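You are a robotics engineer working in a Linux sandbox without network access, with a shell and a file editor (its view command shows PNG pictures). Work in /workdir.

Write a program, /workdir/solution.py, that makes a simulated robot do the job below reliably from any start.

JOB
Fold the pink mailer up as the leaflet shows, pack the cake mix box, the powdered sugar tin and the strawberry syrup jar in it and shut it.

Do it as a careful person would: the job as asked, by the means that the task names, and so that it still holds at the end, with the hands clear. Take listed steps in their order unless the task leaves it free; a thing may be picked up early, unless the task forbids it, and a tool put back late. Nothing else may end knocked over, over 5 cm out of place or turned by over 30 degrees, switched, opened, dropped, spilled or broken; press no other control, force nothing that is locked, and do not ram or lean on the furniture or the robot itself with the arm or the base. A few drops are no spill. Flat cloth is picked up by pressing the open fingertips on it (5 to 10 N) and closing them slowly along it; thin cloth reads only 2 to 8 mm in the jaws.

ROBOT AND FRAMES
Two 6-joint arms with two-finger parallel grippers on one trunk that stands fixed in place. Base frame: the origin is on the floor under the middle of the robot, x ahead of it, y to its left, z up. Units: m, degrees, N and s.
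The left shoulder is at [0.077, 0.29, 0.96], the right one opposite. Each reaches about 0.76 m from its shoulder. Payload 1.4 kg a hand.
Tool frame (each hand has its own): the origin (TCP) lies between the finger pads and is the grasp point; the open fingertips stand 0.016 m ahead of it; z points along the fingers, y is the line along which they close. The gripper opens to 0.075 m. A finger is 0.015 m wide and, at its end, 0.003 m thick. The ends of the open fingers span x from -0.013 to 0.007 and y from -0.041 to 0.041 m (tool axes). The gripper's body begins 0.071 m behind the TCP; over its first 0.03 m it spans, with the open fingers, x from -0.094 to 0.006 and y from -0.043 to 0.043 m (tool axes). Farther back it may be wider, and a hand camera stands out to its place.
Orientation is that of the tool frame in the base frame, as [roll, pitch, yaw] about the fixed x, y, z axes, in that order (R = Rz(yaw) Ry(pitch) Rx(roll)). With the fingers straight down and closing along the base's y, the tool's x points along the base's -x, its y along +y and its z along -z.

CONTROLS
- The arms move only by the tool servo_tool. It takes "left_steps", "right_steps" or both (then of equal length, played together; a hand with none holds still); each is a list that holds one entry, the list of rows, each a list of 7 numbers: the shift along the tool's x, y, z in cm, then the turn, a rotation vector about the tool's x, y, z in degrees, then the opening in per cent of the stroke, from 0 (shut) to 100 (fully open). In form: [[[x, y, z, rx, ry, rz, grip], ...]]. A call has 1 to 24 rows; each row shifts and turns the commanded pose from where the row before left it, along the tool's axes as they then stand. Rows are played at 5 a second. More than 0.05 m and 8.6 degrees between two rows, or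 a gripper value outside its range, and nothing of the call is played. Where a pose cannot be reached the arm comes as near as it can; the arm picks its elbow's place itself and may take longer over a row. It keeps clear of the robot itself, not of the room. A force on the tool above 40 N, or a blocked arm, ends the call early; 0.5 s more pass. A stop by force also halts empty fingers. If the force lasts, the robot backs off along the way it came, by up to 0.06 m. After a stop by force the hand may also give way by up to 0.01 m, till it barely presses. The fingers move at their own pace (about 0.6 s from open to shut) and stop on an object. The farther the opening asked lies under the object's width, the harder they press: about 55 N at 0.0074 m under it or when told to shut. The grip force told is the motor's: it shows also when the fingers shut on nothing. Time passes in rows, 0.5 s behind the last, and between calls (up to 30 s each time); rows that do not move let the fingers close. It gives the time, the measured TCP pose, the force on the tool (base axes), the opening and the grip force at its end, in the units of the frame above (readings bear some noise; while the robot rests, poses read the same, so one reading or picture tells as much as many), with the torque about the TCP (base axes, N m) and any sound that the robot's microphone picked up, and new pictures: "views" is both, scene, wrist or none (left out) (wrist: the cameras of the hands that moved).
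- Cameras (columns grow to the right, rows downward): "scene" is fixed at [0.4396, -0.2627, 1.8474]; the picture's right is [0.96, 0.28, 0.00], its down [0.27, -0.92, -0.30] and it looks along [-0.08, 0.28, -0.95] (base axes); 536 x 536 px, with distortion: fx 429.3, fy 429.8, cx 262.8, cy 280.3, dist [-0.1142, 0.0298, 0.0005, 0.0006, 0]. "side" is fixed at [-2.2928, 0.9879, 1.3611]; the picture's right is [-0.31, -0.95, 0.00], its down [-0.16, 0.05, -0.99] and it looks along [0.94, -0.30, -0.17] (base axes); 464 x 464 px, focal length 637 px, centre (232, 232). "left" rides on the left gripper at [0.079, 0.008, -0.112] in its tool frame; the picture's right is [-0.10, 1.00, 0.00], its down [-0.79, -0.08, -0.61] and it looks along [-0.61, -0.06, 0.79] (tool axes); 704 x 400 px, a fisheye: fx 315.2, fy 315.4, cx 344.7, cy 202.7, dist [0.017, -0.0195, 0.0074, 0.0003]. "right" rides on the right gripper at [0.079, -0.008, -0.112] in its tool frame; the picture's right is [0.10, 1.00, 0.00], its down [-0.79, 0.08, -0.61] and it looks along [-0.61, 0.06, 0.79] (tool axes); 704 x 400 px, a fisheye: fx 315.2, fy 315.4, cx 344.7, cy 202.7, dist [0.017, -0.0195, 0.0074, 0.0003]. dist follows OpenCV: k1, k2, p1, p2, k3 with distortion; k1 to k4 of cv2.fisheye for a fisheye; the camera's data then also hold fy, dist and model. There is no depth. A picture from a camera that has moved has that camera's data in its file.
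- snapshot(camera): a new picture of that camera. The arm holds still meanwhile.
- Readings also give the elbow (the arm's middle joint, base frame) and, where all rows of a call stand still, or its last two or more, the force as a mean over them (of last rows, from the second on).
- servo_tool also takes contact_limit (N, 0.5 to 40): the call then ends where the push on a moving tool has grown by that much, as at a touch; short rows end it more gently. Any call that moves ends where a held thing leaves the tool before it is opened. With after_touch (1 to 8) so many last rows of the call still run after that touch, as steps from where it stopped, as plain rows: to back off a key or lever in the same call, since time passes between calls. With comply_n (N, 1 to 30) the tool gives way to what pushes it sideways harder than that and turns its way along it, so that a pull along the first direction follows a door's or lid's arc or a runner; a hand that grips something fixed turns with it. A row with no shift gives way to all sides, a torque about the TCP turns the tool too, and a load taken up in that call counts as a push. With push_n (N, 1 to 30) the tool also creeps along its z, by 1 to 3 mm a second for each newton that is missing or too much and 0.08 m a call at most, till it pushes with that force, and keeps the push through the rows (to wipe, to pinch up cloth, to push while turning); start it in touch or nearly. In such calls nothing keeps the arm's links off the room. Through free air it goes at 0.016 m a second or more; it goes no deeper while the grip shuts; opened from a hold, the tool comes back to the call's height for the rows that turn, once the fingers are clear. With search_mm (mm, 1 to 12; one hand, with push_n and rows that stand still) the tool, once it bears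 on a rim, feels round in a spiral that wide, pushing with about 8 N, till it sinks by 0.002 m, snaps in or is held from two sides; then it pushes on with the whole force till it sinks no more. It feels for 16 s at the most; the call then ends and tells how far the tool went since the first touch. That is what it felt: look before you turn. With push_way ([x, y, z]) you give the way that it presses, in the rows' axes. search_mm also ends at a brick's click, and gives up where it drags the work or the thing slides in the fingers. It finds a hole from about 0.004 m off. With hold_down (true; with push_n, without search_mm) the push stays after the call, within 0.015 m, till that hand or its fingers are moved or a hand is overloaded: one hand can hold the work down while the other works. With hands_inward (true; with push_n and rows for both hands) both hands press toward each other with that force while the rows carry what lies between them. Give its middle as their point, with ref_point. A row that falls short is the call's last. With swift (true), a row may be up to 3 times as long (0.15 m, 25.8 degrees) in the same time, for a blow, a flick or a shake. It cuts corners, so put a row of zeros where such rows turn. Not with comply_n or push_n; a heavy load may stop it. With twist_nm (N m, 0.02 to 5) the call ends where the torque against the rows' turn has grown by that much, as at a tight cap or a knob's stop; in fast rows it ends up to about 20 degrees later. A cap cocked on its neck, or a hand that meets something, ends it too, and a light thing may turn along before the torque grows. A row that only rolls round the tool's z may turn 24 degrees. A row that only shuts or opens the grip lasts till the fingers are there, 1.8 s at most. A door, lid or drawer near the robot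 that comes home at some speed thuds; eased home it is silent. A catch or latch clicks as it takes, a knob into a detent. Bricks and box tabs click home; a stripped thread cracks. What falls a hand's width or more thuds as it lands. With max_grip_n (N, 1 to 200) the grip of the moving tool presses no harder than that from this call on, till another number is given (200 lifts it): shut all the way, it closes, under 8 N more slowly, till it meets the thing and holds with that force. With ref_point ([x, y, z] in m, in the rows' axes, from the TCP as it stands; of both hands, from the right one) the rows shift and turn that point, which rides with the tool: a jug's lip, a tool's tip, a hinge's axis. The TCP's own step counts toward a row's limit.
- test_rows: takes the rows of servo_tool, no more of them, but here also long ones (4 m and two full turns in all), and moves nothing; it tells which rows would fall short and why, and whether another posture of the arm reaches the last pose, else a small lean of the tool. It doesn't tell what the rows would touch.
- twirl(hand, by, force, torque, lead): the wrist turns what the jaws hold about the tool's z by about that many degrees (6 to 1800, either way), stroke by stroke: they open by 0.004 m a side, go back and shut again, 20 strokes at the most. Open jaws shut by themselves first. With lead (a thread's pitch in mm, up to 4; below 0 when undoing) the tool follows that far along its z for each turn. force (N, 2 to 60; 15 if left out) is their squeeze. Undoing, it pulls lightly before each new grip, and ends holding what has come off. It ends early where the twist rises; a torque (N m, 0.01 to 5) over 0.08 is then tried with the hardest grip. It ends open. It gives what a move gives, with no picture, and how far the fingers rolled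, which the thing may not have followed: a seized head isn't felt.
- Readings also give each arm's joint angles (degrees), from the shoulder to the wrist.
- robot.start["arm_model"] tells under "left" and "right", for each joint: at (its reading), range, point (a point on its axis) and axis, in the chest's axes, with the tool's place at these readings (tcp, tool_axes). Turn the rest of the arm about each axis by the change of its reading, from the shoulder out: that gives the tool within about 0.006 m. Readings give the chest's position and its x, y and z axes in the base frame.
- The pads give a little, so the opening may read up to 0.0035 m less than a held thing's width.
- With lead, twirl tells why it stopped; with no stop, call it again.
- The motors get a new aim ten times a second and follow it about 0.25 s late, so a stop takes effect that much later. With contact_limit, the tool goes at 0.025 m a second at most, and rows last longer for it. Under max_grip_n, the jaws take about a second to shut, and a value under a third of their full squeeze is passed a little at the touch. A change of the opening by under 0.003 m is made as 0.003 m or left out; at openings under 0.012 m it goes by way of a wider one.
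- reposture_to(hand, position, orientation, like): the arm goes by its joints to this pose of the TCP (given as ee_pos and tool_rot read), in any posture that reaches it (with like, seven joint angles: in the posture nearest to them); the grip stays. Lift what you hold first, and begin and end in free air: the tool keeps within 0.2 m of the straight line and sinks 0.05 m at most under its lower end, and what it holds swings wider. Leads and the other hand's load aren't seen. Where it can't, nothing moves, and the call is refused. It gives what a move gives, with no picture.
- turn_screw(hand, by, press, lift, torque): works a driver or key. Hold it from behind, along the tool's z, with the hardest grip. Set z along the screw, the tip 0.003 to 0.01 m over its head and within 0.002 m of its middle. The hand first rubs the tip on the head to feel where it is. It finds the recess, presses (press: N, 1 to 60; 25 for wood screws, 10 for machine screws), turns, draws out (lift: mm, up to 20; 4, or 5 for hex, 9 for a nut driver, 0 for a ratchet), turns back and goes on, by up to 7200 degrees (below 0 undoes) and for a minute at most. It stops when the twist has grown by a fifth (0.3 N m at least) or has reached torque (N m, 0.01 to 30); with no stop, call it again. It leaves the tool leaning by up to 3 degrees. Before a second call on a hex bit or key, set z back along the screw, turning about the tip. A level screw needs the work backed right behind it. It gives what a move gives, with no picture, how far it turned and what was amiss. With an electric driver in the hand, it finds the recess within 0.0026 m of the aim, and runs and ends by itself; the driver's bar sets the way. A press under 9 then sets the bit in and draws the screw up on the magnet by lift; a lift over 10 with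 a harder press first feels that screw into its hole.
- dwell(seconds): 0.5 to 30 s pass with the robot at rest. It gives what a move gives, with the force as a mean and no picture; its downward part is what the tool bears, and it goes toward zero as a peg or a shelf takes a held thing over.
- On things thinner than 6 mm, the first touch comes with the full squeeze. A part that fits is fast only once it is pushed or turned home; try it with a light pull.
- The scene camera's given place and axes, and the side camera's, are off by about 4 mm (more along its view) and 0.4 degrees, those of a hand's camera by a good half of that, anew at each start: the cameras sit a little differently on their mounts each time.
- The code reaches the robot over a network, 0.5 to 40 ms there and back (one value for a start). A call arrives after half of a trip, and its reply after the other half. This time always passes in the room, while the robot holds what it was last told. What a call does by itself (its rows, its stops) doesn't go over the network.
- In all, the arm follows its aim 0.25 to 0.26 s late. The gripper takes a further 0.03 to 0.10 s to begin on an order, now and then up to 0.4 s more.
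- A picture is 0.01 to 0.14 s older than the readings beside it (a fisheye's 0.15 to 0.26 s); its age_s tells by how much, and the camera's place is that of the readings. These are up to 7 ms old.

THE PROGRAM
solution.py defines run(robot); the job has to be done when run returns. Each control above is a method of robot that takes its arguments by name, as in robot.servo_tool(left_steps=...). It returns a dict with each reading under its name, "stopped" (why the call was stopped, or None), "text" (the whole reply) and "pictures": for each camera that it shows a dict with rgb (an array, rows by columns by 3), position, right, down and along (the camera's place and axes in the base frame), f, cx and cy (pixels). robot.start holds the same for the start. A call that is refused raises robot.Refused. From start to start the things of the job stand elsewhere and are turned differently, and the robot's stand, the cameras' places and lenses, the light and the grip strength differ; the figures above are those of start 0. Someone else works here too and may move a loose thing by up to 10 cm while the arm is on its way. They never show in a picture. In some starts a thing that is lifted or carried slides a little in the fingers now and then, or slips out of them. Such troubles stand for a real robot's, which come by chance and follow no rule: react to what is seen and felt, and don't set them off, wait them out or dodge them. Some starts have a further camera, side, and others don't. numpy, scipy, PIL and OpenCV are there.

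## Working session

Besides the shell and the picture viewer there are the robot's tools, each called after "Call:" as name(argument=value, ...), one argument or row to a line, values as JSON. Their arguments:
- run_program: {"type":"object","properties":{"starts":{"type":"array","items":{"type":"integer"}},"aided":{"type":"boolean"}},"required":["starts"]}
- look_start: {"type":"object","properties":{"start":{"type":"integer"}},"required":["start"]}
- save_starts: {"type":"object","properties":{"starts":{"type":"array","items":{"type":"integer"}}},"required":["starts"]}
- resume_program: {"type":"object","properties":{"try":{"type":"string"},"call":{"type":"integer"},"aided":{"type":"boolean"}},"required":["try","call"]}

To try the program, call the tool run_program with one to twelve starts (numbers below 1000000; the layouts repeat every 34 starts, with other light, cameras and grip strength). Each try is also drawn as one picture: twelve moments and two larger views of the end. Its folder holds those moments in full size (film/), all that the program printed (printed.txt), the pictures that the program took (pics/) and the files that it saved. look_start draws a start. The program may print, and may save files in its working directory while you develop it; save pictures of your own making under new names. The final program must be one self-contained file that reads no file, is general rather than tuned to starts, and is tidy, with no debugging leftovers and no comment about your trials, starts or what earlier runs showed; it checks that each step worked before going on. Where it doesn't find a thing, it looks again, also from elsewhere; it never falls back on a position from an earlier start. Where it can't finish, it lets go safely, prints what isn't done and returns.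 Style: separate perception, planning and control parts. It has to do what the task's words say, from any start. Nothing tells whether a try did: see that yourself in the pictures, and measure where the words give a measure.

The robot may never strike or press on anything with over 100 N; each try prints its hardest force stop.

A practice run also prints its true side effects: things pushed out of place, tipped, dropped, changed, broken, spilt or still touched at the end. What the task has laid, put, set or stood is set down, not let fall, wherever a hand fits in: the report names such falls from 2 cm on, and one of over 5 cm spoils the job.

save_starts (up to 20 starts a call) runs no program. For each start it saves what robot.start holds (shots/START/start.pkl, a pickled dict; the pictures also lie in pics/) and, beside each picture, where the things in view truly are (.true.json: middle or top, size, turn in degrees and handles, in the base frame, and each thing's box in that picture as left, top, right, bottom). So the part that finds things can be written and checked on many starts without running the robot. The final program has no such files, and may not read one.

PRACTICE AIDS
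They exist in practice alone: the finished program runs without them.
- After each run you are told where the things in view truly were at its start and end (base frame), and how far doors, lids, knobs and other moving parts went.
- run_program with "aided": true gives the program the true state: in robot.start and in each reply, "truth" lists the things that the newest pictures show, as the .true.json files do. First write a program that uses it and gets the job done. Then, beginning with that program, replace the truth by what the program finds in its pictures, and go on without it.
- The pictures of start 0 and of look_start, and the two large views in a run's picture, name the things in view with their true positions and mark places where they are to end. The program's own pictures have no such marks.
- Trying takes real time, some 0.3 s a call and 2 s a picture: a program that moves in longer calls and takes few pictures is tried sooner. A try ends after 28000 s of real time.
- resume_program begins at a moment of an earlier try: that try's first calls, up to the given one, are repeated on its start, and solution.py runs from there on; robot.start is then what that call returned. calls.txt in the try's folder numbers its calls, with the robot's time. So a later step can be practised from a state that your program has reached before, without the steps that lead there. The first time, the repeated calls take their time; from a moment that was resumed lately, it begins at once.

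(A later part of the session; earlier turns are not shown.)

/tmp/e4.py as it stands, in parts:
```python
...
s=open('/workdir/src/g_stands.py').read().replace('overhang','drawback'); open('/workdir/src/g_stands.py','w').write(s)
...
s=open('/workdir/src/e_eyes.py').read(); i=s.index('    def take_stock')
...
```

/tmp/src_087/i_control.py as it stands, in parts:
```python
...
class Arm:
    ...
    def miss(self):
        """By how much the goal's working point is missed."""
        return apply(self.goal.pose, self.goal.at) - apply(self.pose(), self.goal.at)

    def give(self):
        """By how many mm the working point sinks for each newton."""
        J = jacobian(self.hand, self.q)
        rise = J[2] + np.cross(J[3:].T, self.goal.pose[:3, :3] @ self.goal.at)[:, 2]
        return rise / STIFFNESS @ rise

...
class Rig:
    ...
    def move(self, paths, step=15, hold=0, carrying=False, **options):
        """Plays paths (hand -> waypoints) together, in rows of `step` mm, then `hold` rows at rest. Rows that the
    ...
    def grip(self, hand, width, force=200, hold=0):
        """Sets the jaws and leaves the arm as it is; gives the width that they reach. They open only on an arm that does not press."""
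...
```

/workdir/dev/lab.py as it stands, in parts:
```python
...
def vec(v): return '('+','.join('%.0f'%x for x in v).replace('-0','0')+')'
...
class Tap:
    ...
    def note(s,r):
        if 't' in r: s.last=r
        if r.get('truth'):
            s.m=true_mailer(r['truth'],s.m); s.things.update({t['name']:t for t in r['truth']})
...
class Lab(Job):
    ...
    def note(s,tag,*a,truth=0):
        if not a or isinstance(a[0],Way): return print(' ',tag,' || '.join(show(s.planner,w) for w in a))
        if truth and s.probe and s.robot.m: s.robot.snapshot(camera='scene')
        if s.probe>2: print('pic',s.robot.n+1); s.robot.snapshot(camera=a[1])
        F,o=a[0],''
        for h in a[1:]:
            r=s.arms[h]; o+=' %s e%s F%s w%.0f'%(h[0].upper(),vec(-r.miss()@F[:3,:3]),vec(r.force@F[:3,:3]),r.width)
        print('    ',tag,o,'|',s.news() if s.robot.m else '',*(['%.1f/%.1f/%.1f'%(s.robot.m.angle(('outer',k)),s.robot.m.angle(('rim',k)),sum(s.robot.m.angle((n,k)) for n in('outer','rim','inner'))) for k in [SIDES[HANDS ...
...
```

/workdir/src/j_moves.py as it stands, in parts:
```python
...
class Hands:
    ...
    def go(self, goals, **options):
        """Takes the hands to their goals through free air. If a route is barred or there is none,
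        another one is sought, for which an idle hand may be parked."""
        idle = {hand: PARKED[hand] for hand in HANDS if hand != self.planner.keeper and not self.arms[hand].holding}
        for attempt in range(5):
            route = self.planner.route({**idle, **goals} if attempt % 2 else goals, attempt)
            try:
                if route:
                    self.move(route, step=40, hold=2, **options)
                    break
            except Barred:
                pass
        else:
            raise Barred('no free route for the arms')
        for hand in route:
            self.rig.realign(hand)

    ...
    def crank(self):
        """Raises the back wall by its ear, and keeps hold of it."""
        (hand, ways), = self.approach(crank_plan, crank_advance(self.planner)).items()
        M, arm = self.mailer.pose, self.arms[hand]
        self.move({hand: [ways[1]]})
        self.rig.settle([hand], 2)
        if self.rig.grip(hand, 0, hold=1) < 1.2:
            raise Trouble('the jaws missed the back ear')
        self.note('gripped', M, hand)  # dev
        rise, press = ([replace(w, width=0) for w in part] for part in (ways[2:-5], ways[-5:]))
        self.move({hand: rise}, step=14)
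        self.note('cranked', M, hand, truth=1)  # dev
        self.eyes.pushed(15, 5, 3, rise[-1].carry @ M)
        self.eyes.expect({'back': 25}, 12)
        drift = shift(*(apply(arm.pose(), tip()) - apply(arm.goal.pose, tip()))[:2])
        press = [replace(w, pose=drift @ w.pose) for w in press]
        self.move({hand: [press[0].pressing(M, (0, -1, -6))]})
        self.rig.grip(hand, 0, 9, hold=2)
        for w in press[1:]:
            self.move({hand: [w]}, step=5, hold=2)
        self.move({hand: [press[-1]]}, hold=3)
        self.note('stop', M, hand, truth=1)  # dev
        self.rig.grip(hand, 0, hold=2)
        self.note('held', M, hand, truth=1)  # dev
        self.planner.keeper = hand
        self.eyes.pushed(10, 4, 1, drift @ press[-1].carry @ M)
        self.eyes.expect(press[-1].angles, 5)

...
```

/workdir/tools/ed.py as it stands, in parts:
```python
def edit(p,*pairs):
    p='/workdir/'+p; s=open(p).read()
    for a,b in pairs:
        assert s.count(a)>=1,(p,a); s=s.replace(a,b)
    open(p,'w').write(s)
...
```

```bash
cd /workdir; sed -n '/^class Way/,$p' src/f0_planning.py; sed -n 57,73p src/f1_steps.py
```

```text
class Way:
    """A waypoint of one hand."""
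    pose: np.ndarray
    width: float = 0
    force: np.ndarray = field(default_factory=lambda: np.zeros(3))     # pressed on the world, base axes
    at: np.ndarray = field(default_factory=tip)                        # where it acts, tool frame
    angles: dict = field(default_factory=dict)                         # creases as they then stand
    touch: tuple = ()                                                  # panels that the fingers may meet
    room: float = 12                                                   # the clearance that is ample here
    shy: float = 0                                                     # how much more is kept to the open lid
    carry: np.ndarray = field(default_factory=lambda: np.eye(4))       # how the mailer has then been moved

    def moved(self, F, x=0, y=0, z=0):
        """The same waypoint, shifted along the axes of frame F and without force."""
        return replace(self, pose=shift(*F[:3, :3] @ (x, y, z)) @ self.pose, force=np.zeros(3))

    def pressing(self, F, force, at=None):
        return replace(self, force=F[:3, :3] @ np.array(force, float), at=self.at if at is None else at)


def blend_ways(a, b, t):
    return replace(b, pose=blend(a.pose, b.pose, t), width=a.width + (b.width - a.width) * t,
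                   force=a.force + (b.force - a.force) * t, at=a.at + (b.at - a.at) * t)


def way(F, point, camera, lean=(0, 0), width=0, finger=0, **more):
    """Fingers down at a point of frame F. The camera lies toward the heading `camera`, and the hand's
    top leans by `lean` toward x and y. `finger` picks the tip that is placed: 1, -1, or 0 for the middle."""
    at = tip(finger * width / 2)
    R = turn((-lean[1], lean[0], 0)) @ rz(camera + 180) @ DOWN
    return Way(F @ frame(R, np.array(point) - R @ at), width, at=at, **more)


class Stance:
    """An arm at a waypoint, with what is needed to measure its clearance."""

    def __init__(self, arm, w):
        (q, self.room), self.mount = arm.joints(w.pose), MOUNT[arm.hand]
        self.pose, self.width, self.load, self.spare = w.pose, w.width, arm.load, max(w.room - 12, 0) / 2
        self.true = balls(links(arm.hand, q + arm.offsets), w.width) + arm.base_error
        if w.force.any():
            q = q + arm.torques(q, w) / STIFFNESS
            self.room = min(self.room, room_of(q) + 2)
        self.read = balls(links(arm.hand, q), w.width)

    def ease(self):
        """Room to the joint limits and to the robot's body: 1 is ample, 0 is none."""
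        return min(self.room / 7, self.body_room())

    def body_room(self):
        """Room to the trunk's plate and to the arm's own foot."""
        over = np.concatenate([self.read, self.true])[:, ::2] - (160, 868)
        plate = np.where(over.max(1) > 0, np.hypot(*np.maximum(over, 0).T), over.max(1)) - np.tile(RADII, 2)
        foot = np.linalg.norm((self.read - self.mount).clip((-np.inf, -np.inf, 20)) - (0, 0, 20), axis=1) - RADII
        return min((plate.min() + 4) / 14, (foot[:HAND_BALLS + 5].min() - 55) / 20)

    def clearance(self, mailer, blocks=(), touch=(), wanted=12, shy=0):
        """Room to the table, the mailer and the blocks, in parts of what is wanted. An upright lid counts as `shy` mm thicker."""
        hand = hand_points(self.width)
        points = np.vstack([apply(self.pose, np.vstack([hand, self.load])), self.true[HAND_BALLS:]])
        radii = np.r_[np.zeros(len(hand) + len(self.load)), RADII[HAND_BALLS:]]
        frames = np.array(list(mailer.frames().values()) + [b.pose for b in blocks])
        edges = np.concatenate([EDGES] + [[b.edges] for b in blocks])
        middle, half = np.array([(CARD / 2, 0)] * len(EDGES) + [(b.size[2] / 2,) * 2 for b in blocks]).T[:, :, None]
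        local = (points - frames[:, None, :3, 3]) @ frames[:, :3, :3]
        beside = (local[..., :2] @ edges[..., :2].transpose(0, 2, 1) + edges[:, None, :, 2]).max(-1)
        gaps = np.hypot(beside.clip(0), (np.abs(local[..., 2] - middle) - half).clip(0)) - radii
        gaps[LID_PANELS] -= shy * (mailer.angle('back') > 45)
        height = points[:, 2] - radii - TABLE - CARD
        if touch:
            fingers = np.arange(len(points)) < (len(hand) if 'palm' in touch else 2 * len(FINGER))
            flat = (frames[:, 2, 2] > 0.99) & (np.abs(frames[:, 2, 3] - TABLE) < 10)
            met = [i for i, name in enumerate(NAMES + [b.name for b in blocks]) if name in touch or (flat[i] and name in PANELS)]
            gaps[np.ix_(met, fingers)] = np.inf
            height[fingers] += np.where(hand[fingers[:len(hand)], 2] > -20, np.inf, 4)
        return min(gaps.min() - 3, height.min()) / wanted


def arms_gap(one, other):
    """Room between stances of the two arms, as the controller reckons it and as it truly is."""
    least = np.inf
    for side in ('read', 'true'):
        a, b = (np.vstack([getattr(s, side) for s in stances]) for stances in (one, other))
        least = min(least, (cdist(a, b) - np.tile(RADII, len(one))[:, None] - np.tile(RADII, len(other))).min())
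    return (least + 3 - one[0].spare - other[0].spare) / 15


PARKED = {hand: way(np.eye(4), (250, 400 * s, 980), 180 + 20 * s) for hand, s in zip(HANDS, SIDES)}


class Option:
    """One way of making a move: its cost, the hand, and how its waypoints follow from the mailer."""

    whim = 0.0      # how much chance adds to the costs, so that a move that has failed is made in another way
    random = np.random.default_rng(0)

    def __init__(self, cost, hand, make, *args):
        self.cost, self.hand, self.make, self.args = cost + Option.whim * Option.random.random(), hand, make, args

    def ways(self, mailer):
        return self.make(mailer, *self.args)


@dataclass
class Plan:
    """The options that were chosen, one a hand. Its value is the room that they leave, less their cost."""
    value: float
    options: tuple = ()

    def ways(self, mailer):
        return {option.hand: option.ways(mailer) for option in self.options}


class Planner:
    """Rates and chooses ways for the arms among the mailer and the blocks."""

    def __init__(self, arms):
        self.arms = arms
        self.mailer = None
        self.blocks = []
        self.table = None       # lines round the part of the table that things were seen to stand on
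        self.keeper = None      # the hand that keeps hold of the mailer
        self.floor = -0.6       # the least value of a plan

    def block(self, name):
        for block in self.blocks:
            if block.name == name:
                return block
        raise Trouble(f'the {name} was not found')

    def supposing(self, **changes):
        planner = copy(self)
        vars(planner).update(changes)
        return planner

    def rate(self, hand, ways, beat=-np.inf):
        """The least room along the waypoints (1 at most), and their stances. Gives up below `beat`."""
        stances, worst = [], 1.0
        for w in ways:
            stances.append(Stance(self.arms[hand], w))
            worst = min(worst, stances[-1].ease())
            if worst <= beat:
                return worst, stances
        for w, stance in zip(ways, stances):
            mailer = Mailer(w.carry @ self.mailer.pose, {**self.mailer.angles, **w.angles})
            worst = min(worst, stance.clearance(mailer, self.blocks, w.touch, w.room, w.shy))
            if worst <= beat:
                break
        return worst, stances

    def best(self, options, beside=(), floor=None, rated=None):
        """The plan of the best option. `beside` are stances of the other arm; `rated` keeps ratings from call to call."""
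        plan = Plan(self.floor if floor is None else floor)
        if self.keeper and not beside:
            beside = [Stance(self.arms[self.keeper], self.arms[self.keeper].goal)]
        for option in sorted(options, key=lambda o: o.cost):
            if 1 - option.cost <= plan.value:
                break
            if option.hand == self.keeper:
                continue
            if rated is None:
                room, stances = self.rate(option.hand, option.ways(self.mailer), plan.value + option.cost)
            else:
                if option not in rated:
                    rated[option] = self.rate(option.hand, option.ways(self.mailer), plan.value + option.cost)
                room, stances = rated[option]
            if beside and room - option.cost > plan.value:
                room = min(room, arms_gap(stances, beside))
            if room - option.cost > plan.value:
                plan = Plan(room - option.cost, (option,))
        return plan

    def best_pair(self, workers, helpers):
        """The plan of the best of the workers' options together with one of the helpers' for the other hand."""
        ranked, rated, plan = [], {}, Plan(self.floor)
        for option in workers:
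            room, stances = self.rate(option.hand, option.ways(self.mailer), self.floor + option.cost)
            ranked.append((room - option.cost, option, stances))
        for own, option, stances in sorted(ranked, key=lambda r: -r[0]):
            if own <= plan.value:
                break
            helps = self.best([o for o in helpers if o.hand != option.hand], stances, plan.value, rated)
            if helps.options:
                plan = Plan(min(own, helps.value), (option, *helps.options))
        return plan

    def route(self, goals, attempt=0):
        """Waypoints that take the hands in `goals` there through free air: hand -> list, of equal lengths; or None."""
        rng = np.random.default_rng(attempt)
        for extra, wanted in ((0, 20), (4, 14)) if attempt == 0 else ((4, 25), (4, 14), (6, 10), (10, 6)):
            nodes = {hand: self._stops(hand, goals.get(hand), extra, rng) for hand in HANDS}
            legs = {}
            path = self._search(nodes, lambda a, b: self._free(nodes, legs, a, b, wanted))
            if path:
                return {hand: [w for a, b in zip(path, path[1:]) for w in legs[hand, a[k], b[k]][0]]
                        for k, hand in enumerate(HANDS) if hand in goals}
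        return None

    def _stops(self, hand, goal, extra, rng):
        """Joint angles and widths of the start, the goal and places to pass by."""
        arm = self.arms[hand]
        ends = [arm.goal] + ([goal] if goal else [])
        passes = []
        if goal:
            for end in ends:
                passes += [end.moved(np.eye(4), z=60), end.moved(end.pose, z=-60), end.moved(end.pose, z=-50).moved(np.eye(4), z=110)]
                folded = np.r_[arm.joints(end.pose)[0][0], arm.joints(PARKED[hand].pose)[0][1:]]
                passes.append(Way(arm.pose_at(folded), end.width))
            passes.append(replace(PARKED[hand], width=goal.width))
            for k in range(extra):
                near = blend(ends[k % 2].pose, PARKED[hand].pose, rng.uniform(0, 0.7))
                passes.append(Way(shift(*rng.normal((0, 0, 50), 50)) @ near, ends[k % 2].width))
        stops = [(*arm.joints(w.pose), w.width) for w in ends + passes]
        return [(q, width) for k, (q, room, width) in enumerate(stops) if k < len(ends) or room > 3]

    @staticmethod
    def _search(nodes, free):
        """Shortest path over pairs of stops; legs are tested only when they are about to be used."""
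        Q = [np.array([q for q, _ in nodes[hand]]) for hand in HANDS]
        cost = [np.abs((q[:, None] - q) * (1, 1, 1, .6, .6, .4)).max(-1) for q in Q]
        pairs = list(product(*(range(len(q)) for q in Q)))
        goal = tuple(min(1, len(q) - 1) for q in Q)

        def length(a, b):
            parts = [cost[k][a[k], b[k]] for k in (0, 1)]
            return max(parts) + 0.3 * min(parts) + 0.05

        queue, seen = [(0, 0, [(0, 0)])], set()
        while queue:
            _, gone, path = heappop(queue)
            if path[-1] in seen or (len(path) > 1 and not free(*path[-2:])):
                continue
            if path[-1] == goal:
                return path
            seen.add(path[-1])
            for pair in pairs:
                if pair not in seen:
                    far = gone + length(path[-1], pair)
                    heappush(queue, (far + length(pair, goal), far, path + [pair]))
        return None

    def _free(self, nodes, legs, a, b, wanted, count=12):
        for k, hand in enumerate(HANDS):
            if (hand, a[k], b[k]) not in legs:
                arm, (qa, wa), (qb, wb) = self.arms[hand], nodes[hand][a[k]], nodes[hand][b[k]]
                ways = [Way(arm.pose_at(qa + (qb - qa) * t), wa + (wb - wa) * t) for t in np.linspace(0, 1, count + 1)]
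                stances = [Stance(arm, w) for w in ways]
                ends = a[k] == 0, b[k] == 1
                ok = a[k] == b[k] or (self._keeps([2 * s.ease() for s in stances], *ends) and self._clear(arm, ways, ends, wanted))
                legs[hand, a[k], b[k]] = ways[1:], stances, ok
        (_, left, left_ok), (_, right, right_ok) = (legs[hand, a[k], b[k]] for k, hand in enumerate(HANDS))
        gaps = [arms_gap([one], [other]) * 15 / wanted for one, other in zip(left, right)] if left_ok and right_ok else None
        return bool(gaps) and self._keeps(gaps, a == (0, 0), all(k == min(1, len(nodes[hand]) - 1) for k, hand in zip(b, HANDS)))

    def _clear(self, arm, ways, ends, wanted):
        """Whether an arm keeps off the things on a leg, which is tried at short intervals."""
        length = sum(apart(a.pose, b.pose) @ np.array([1, 2]) for a, b in zip(ways, ways[1:]))
        parts = np.linspace(0, 1, 2 + int(length / 450))[1:]
        ways = ways[:1] + [blend_ways(a, b, t) for a, b in zip(ways, ways[1:]) for t in parts]
        rooms = [Stance(arm, w).clearance(self.mailer, self.blocks, (), wanted, 0.6 * wanted) for w in ways]
        return self._keeps(rooms, *ends, max(1.5, length / 110))

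    @staticmethod
    def _keeps(rooms, from_start, to_goal, gain=1.5):
        """Whether a leg keeps its room. At the route's ends it may have as little as they have; it has to `gain` so much over its length."""
        needed = np.ones(len(rooms))
        fade = np.linspace(0, gain, len(rooms))
        if from_start:
            needed = np.minimum(needed, rooms[0] - 0.1 + fade)
        if to_goal:
            needed = np.minimum(needed, rooms[-1] - 0.1 + fade[::-1])
        return bool((np.array(rooms) >= needed).all())
def scoop_ways(mailer, name, along, camera, lean, last):
    """The inner face of one finger comes down outside a lifted panel's edge and folds it to `last` degrees."""
    E, length, first = mailer.crease(name), PANELS[name].length, mailer.angle(name)
    outer = 1 if camera == 0 else -1
    force = CREASE_MOMENT[kind(name)] / length
    ways = []
    for a in np.linspace(first, last, 9):
        radius = length - np.interp(a, [10, 60, 90], [1, 10, 15])
        behind = a - np.interp(a, [10, 25, 60, 90], [5, 10, 4, 1.5])
        w = way(E, (along, -radius * cos(behind), CARD / 2 + radius * sin(behind)), camera,
                (lean, -np.interp(a, [10, 60, 120, 160], [15, 15, 5, 0])), np.interp(a, [10, 60, 90], [45, 35, 24]),
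                outer, angles={name: a}, touch=(name,))
        inward, onward = np.interp(a, [10, 50, 80], [1.2, .8, 0]) * force, (a > first) * np.interp(a, [130, 150], [0.9, 2 if name == 'front' else 1]) * force
        ways.append(w.pressing(E, (0, inward * cos(a) + onward * sin(a), onward * cos(a) - inward * sin(a))))
    return [ways[0].moved(E, y=-13, z=50), ways[0].moved(E, y=-13)] + ways
```

```bash
cd /workdir
PYTHONPATH=tools python3 - <<'E'
from ed import *
edit('dev/lab.py',("w%.0f'%(h[0].upper(),vec(-r.miss()@F[:3,:3]),vec(r.force@F[:3,:3]),r.width)","w%.1f g%.0f'%(h[0].upper(),vec(-r.miss()@F[:3,:3]),vec(r.force@F[:3,:3]),r.width,s.robot.last[h+'_grip_force'])"))
edit('src/j_moves.py',
("""        self.rig.grip(hand, 0, 9, hold=2)
        for w in press[1:]:
            self.move({hand: [w]}, step=5, hold=2)
""","""        self.rig.grip(hand, 0, 9, hold=2)
        self.note('eased', M, hand, truth=1)  # dev
        for w in press[1:]:
            self.move({hand: [w]}, step=5, hold=2)
            self.note('pin', M, hand, truth=1)  # dev
            for squeeze in (6, 4):
                if arm.miss()[2] < -6:
                    self.rig.grip(hand, 0, squeeze, hold=3)
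                    self.note('loose', M, hand, truth=1)  # dev
"""),
("""if hand != self.planner.keeper and not self.arms[hand].holding}""","""if hand != self.planner.keeper and not self.arms[hand].busy()}"""))
edit('src/i_control.py',
("""    def give(self):""",'''    def busy(self):
        """Whether it holds or presses on something."""
        return self.holding or self.goal.force.any()

    def give(self):'''))
E
grep -n "^4[3-9][0-9] " runs/088_start192/calls.txt | head -3; ls runs/088_start192/*.pkl | grep st_ | tail -3; grep -n "406\.[0-9] s" runs/088_start192/calls.txt; head -3 runs/088_start192/calls.txt; tools/exp "'088_start192',409,stop=9,probe=1"
```

```text
430:430 423.1 s test_rows
431:431 424.6 s servo_tool
432:432 424.6 s test_rows
runs/088_start192/st_406.0.pkl
runs/088_start192/st_50.6.pkl
runs/088_start192/st_79.7.pkl
409:409 406.0 s servo_tool
410:410 406.0 s snapshot
411:411 406.1 s snapshot
1 1.1 s test_rows
2 2.9 s servo_tool
3 2.9 s snapshot
```

Call:
resume_program(
  try="088_start192",
  call=409,
  aided=true,
)

```text
start 192: the program ran to its end; ended at 433 s after 40 calls; force stops 0; side effects: kit box left back ear is still touched; picture: runs/089_start192/film.png
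truly, at the start (base frame, m): pink mailer middle [0.404, 0.204, 0.741], turned -93.0 degrees; cake mix box middle [0.551, -0.144, 0.766], turned 13.0 degrees; pink mailer inside top [0.408, 0.204, 0.743], turned -93.0 degrees; powdered sugar tin middle [0.552, -0.235, 0.766], turned -2.0 degrees; strawberry syrup jar middle [0.596, -0.311, 0.773], turned 10.0 degrees; pink mailer right front ear middle [0.295, 0.075, 0.741], turned to -0.0 degrees (shut 90.0, open 0.0); pink mailer right outer wall middle [0.396, 0.06, 0.741], turned to 0.0 degrees (shut 90.0, open 0.0); pink mailer right wall top middle [0.394, 0.02, 0.741], turned to 0.0 degrees (shut 90.0, open 0.0); pink mailer front wall middle [0.301, 0.21, 0.741], turned to 0.0 degrees (shut 90.0, open 0.0); pink mailer right inner wall middle [0.392, -0.019, 0.741], turned to 0.0 degrees (shut 90.0, open 0.0); pink mailer right back ear middle [0.498, 0.064, 0.741], turned to 0.0 degrees (shut 90.0, open 0.0); pink mailer back wall middle [0.507, 0.199, 0.741], turned to -0.0 degrees (shut 90.0, open 0.0); pink mailer left front ear middle [0.31, 0.345, 0.741], turned to -0.0 degrees (shut 90.0, open 0.0); pink mailer left outer wall middle [0.412, 0.349, 0.741], turned to 0.0 degrees (shut 90.0, open 0.0); small goods board middle [0.566, -0.227, 0.746], turned 10.0 degrees; pink mailer right lid wing middle [0.602, 0.069, 0.741], turned to 0.0 degrees (shut 90.0, open 0.0)
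truly, at the end (base frame, m): pink mailer middle [0.406, 0.133, 0.742], turned -101.0 degrees; cake mix box middle [0.551, -0.144, 0.766], turned 13.0 degrees; pink mailer inside top [0.41, 0.132, 0.743], turned -101.0 degrees; powdered sugar tin middle [0.552, -0.235, 0.766], turned -2.0 degrees; strawberry syrup jar middle [0.596, -0.311, 0.773], turned 10.0 degrees; pink mailer left back ear middle [0.468, 0.239, 0.778], turned to 69.3 degrees (shut 90.0, open 0.0); pink mailer left outer wall middle [0.434, 0.275, 0.742], turned to 0.3 degrees (shut 90.0, open 0.0); pink mailer left front ear middle [0.387, 0.242, 0.779], turned to 93.7 degrees (shut 90.0, open 0.0); pink mailer left wall top middle [0.441, 0.314, 0.742], turned to -0.0 degrees (shut 90.0, open 0.0); pink mailer left inner wall middle [0.448, 0.351, 0.753], turned to 18.4 degrees (shut 90.0, open 0.0); pink mailer left lid wing middle [0.503, 0.242, 0.88], turned to 0.0 degrees (shut 90.0, open 0.0); pink mailer right lid wing middle [0.456, -0.003, 0.881], turned to 0.1 degrees (shut 90.0, open 0.0); pink mailer back wall middle [0.474, 0.12, 0.779], turned to 86.8 degrees (shut 90.0, open 0.0); pink mailer front wall middle [0.338, 0.146, 0.778], turned to 85.2 degrees (shut 90.0, open 0.0); pink mailer right front ear middle [0.348, 0.038, 0.78], turned to 91.4 degrees (shut 90.0, open 0.0); pink mailer lid middle [0.48, 0.119, 0.88], turned to -0.3 degrees (shut 90.0, open 0.0)
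truly, parts that move: pink mailer right front ear turns from 90 (shut) to 0 (open) degrees: -0 at the start, -66.2 to 172 on the way, 91.4 at the end; pink mailer right outer wall turns from 90 (shut) to 0 (open) degrees: 0 at the start, 0 to 0.1 on the way, 0 at the end; pink mailer right wall top turns from 90 (shut) to 0 (open) degrees: 0 at the start, -0.5 to 2.6 on the way, -0.5 at the end; pink mailer front wall turns from 90 (shut) to 0 (open) degrees: 0 at the start, 0 to 158.5 on the way, 85.2 at the end; pink mailer right inner wall turns from 90 (shut) to 0 (open) degrees: 0 at the start, 0 to 47.1 on the way, 18.3 at the end; pink mailer right back ear turns from 90 (shut) to 0 (open) degrees: 0 at the start, 0 to 166.6 on the way, 88.1 at the end; pink mailer back wall turns from 90 (shut) to 0 (open) degrees: -0 at the start, -0 to 92 on the way, 86.8 at the end; pink mailer left front ear turns from 90 (shut) to 0 (open) degrees: -0 at the start, -66.2 to 172 on the way, 93.7 at the end
```

```bash
cd /workdir; cut -c1-150 runs/089*/log.txt
```

```text
resume 406.0 /st_406.0.pkl step 8
== 8 raise_back[] t=406 call 409 cpu 0
 -409  crankL 0.23 (-107,103,44) cam-90 lean(0,6)
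   062  d(-3,0,0) | M(387,129,-99) fr=85 r.frea=92 r.baea=88 r.in=18 l.frea=94 l.baea=87 l.in=18
     gripped  L e(1,1,3) F(-1,-3,1) w1.9 g50 | l.baea=90
     cranked  L e(-6,4,0) F(1,-2,6) w1.9 g51 | M(412,131,-101) ba=52 l.baea=69
     eased  L e(0,2,1) F(0,1,6) w2.7 g13 | 
     pin  L e(-2,-1,0) F(-1,1,10) w2.7 g10 | ba=59
     pin  L e(-2,-4,-3) F(-2,0,9) w2.7 g11 | ba=70
     pin  L e(-2,-8,-7) F(1,3,5) w2.7 g11 | ba=83
     pin  L e(-2,-10,-7) F(0,0,10) w2.7 g11 | M(407,133,-101) ba=92
     stop  L e(-2,-10,-7) F(-1,0,10) w2.7 g10 | 
     held  L e(-2,-10,-7) F(-2,0,9) w2.3 g51 | 
   063  c(-8,1,-2) | ba=87
433 s: done with raising the back wall, crank
== 9 lock_side[] t=433 call 448 cpu 5
END t=433 M(406,133,-100.9) r.frea=91 fr=85 r.in=18 r.baea=88 ba=87 l.frea=94 l.baea=69 l.in=18
```

```bash
cd /workdir; wc -l src/*.py
```

```text
   115 src/a_geometry.py
   127 src/b_robot.py
   130 src/c_mailer.py
   484 src/d_perception.py
   100 src/e_eyes.py
   277 src/f0_planning.py
   552 src/f1_steps.py
   178 src/g_stands.py
   298 src/i_control.py
   500 src/j_moves.py
   246 src/k_job.py
  3007 total
```

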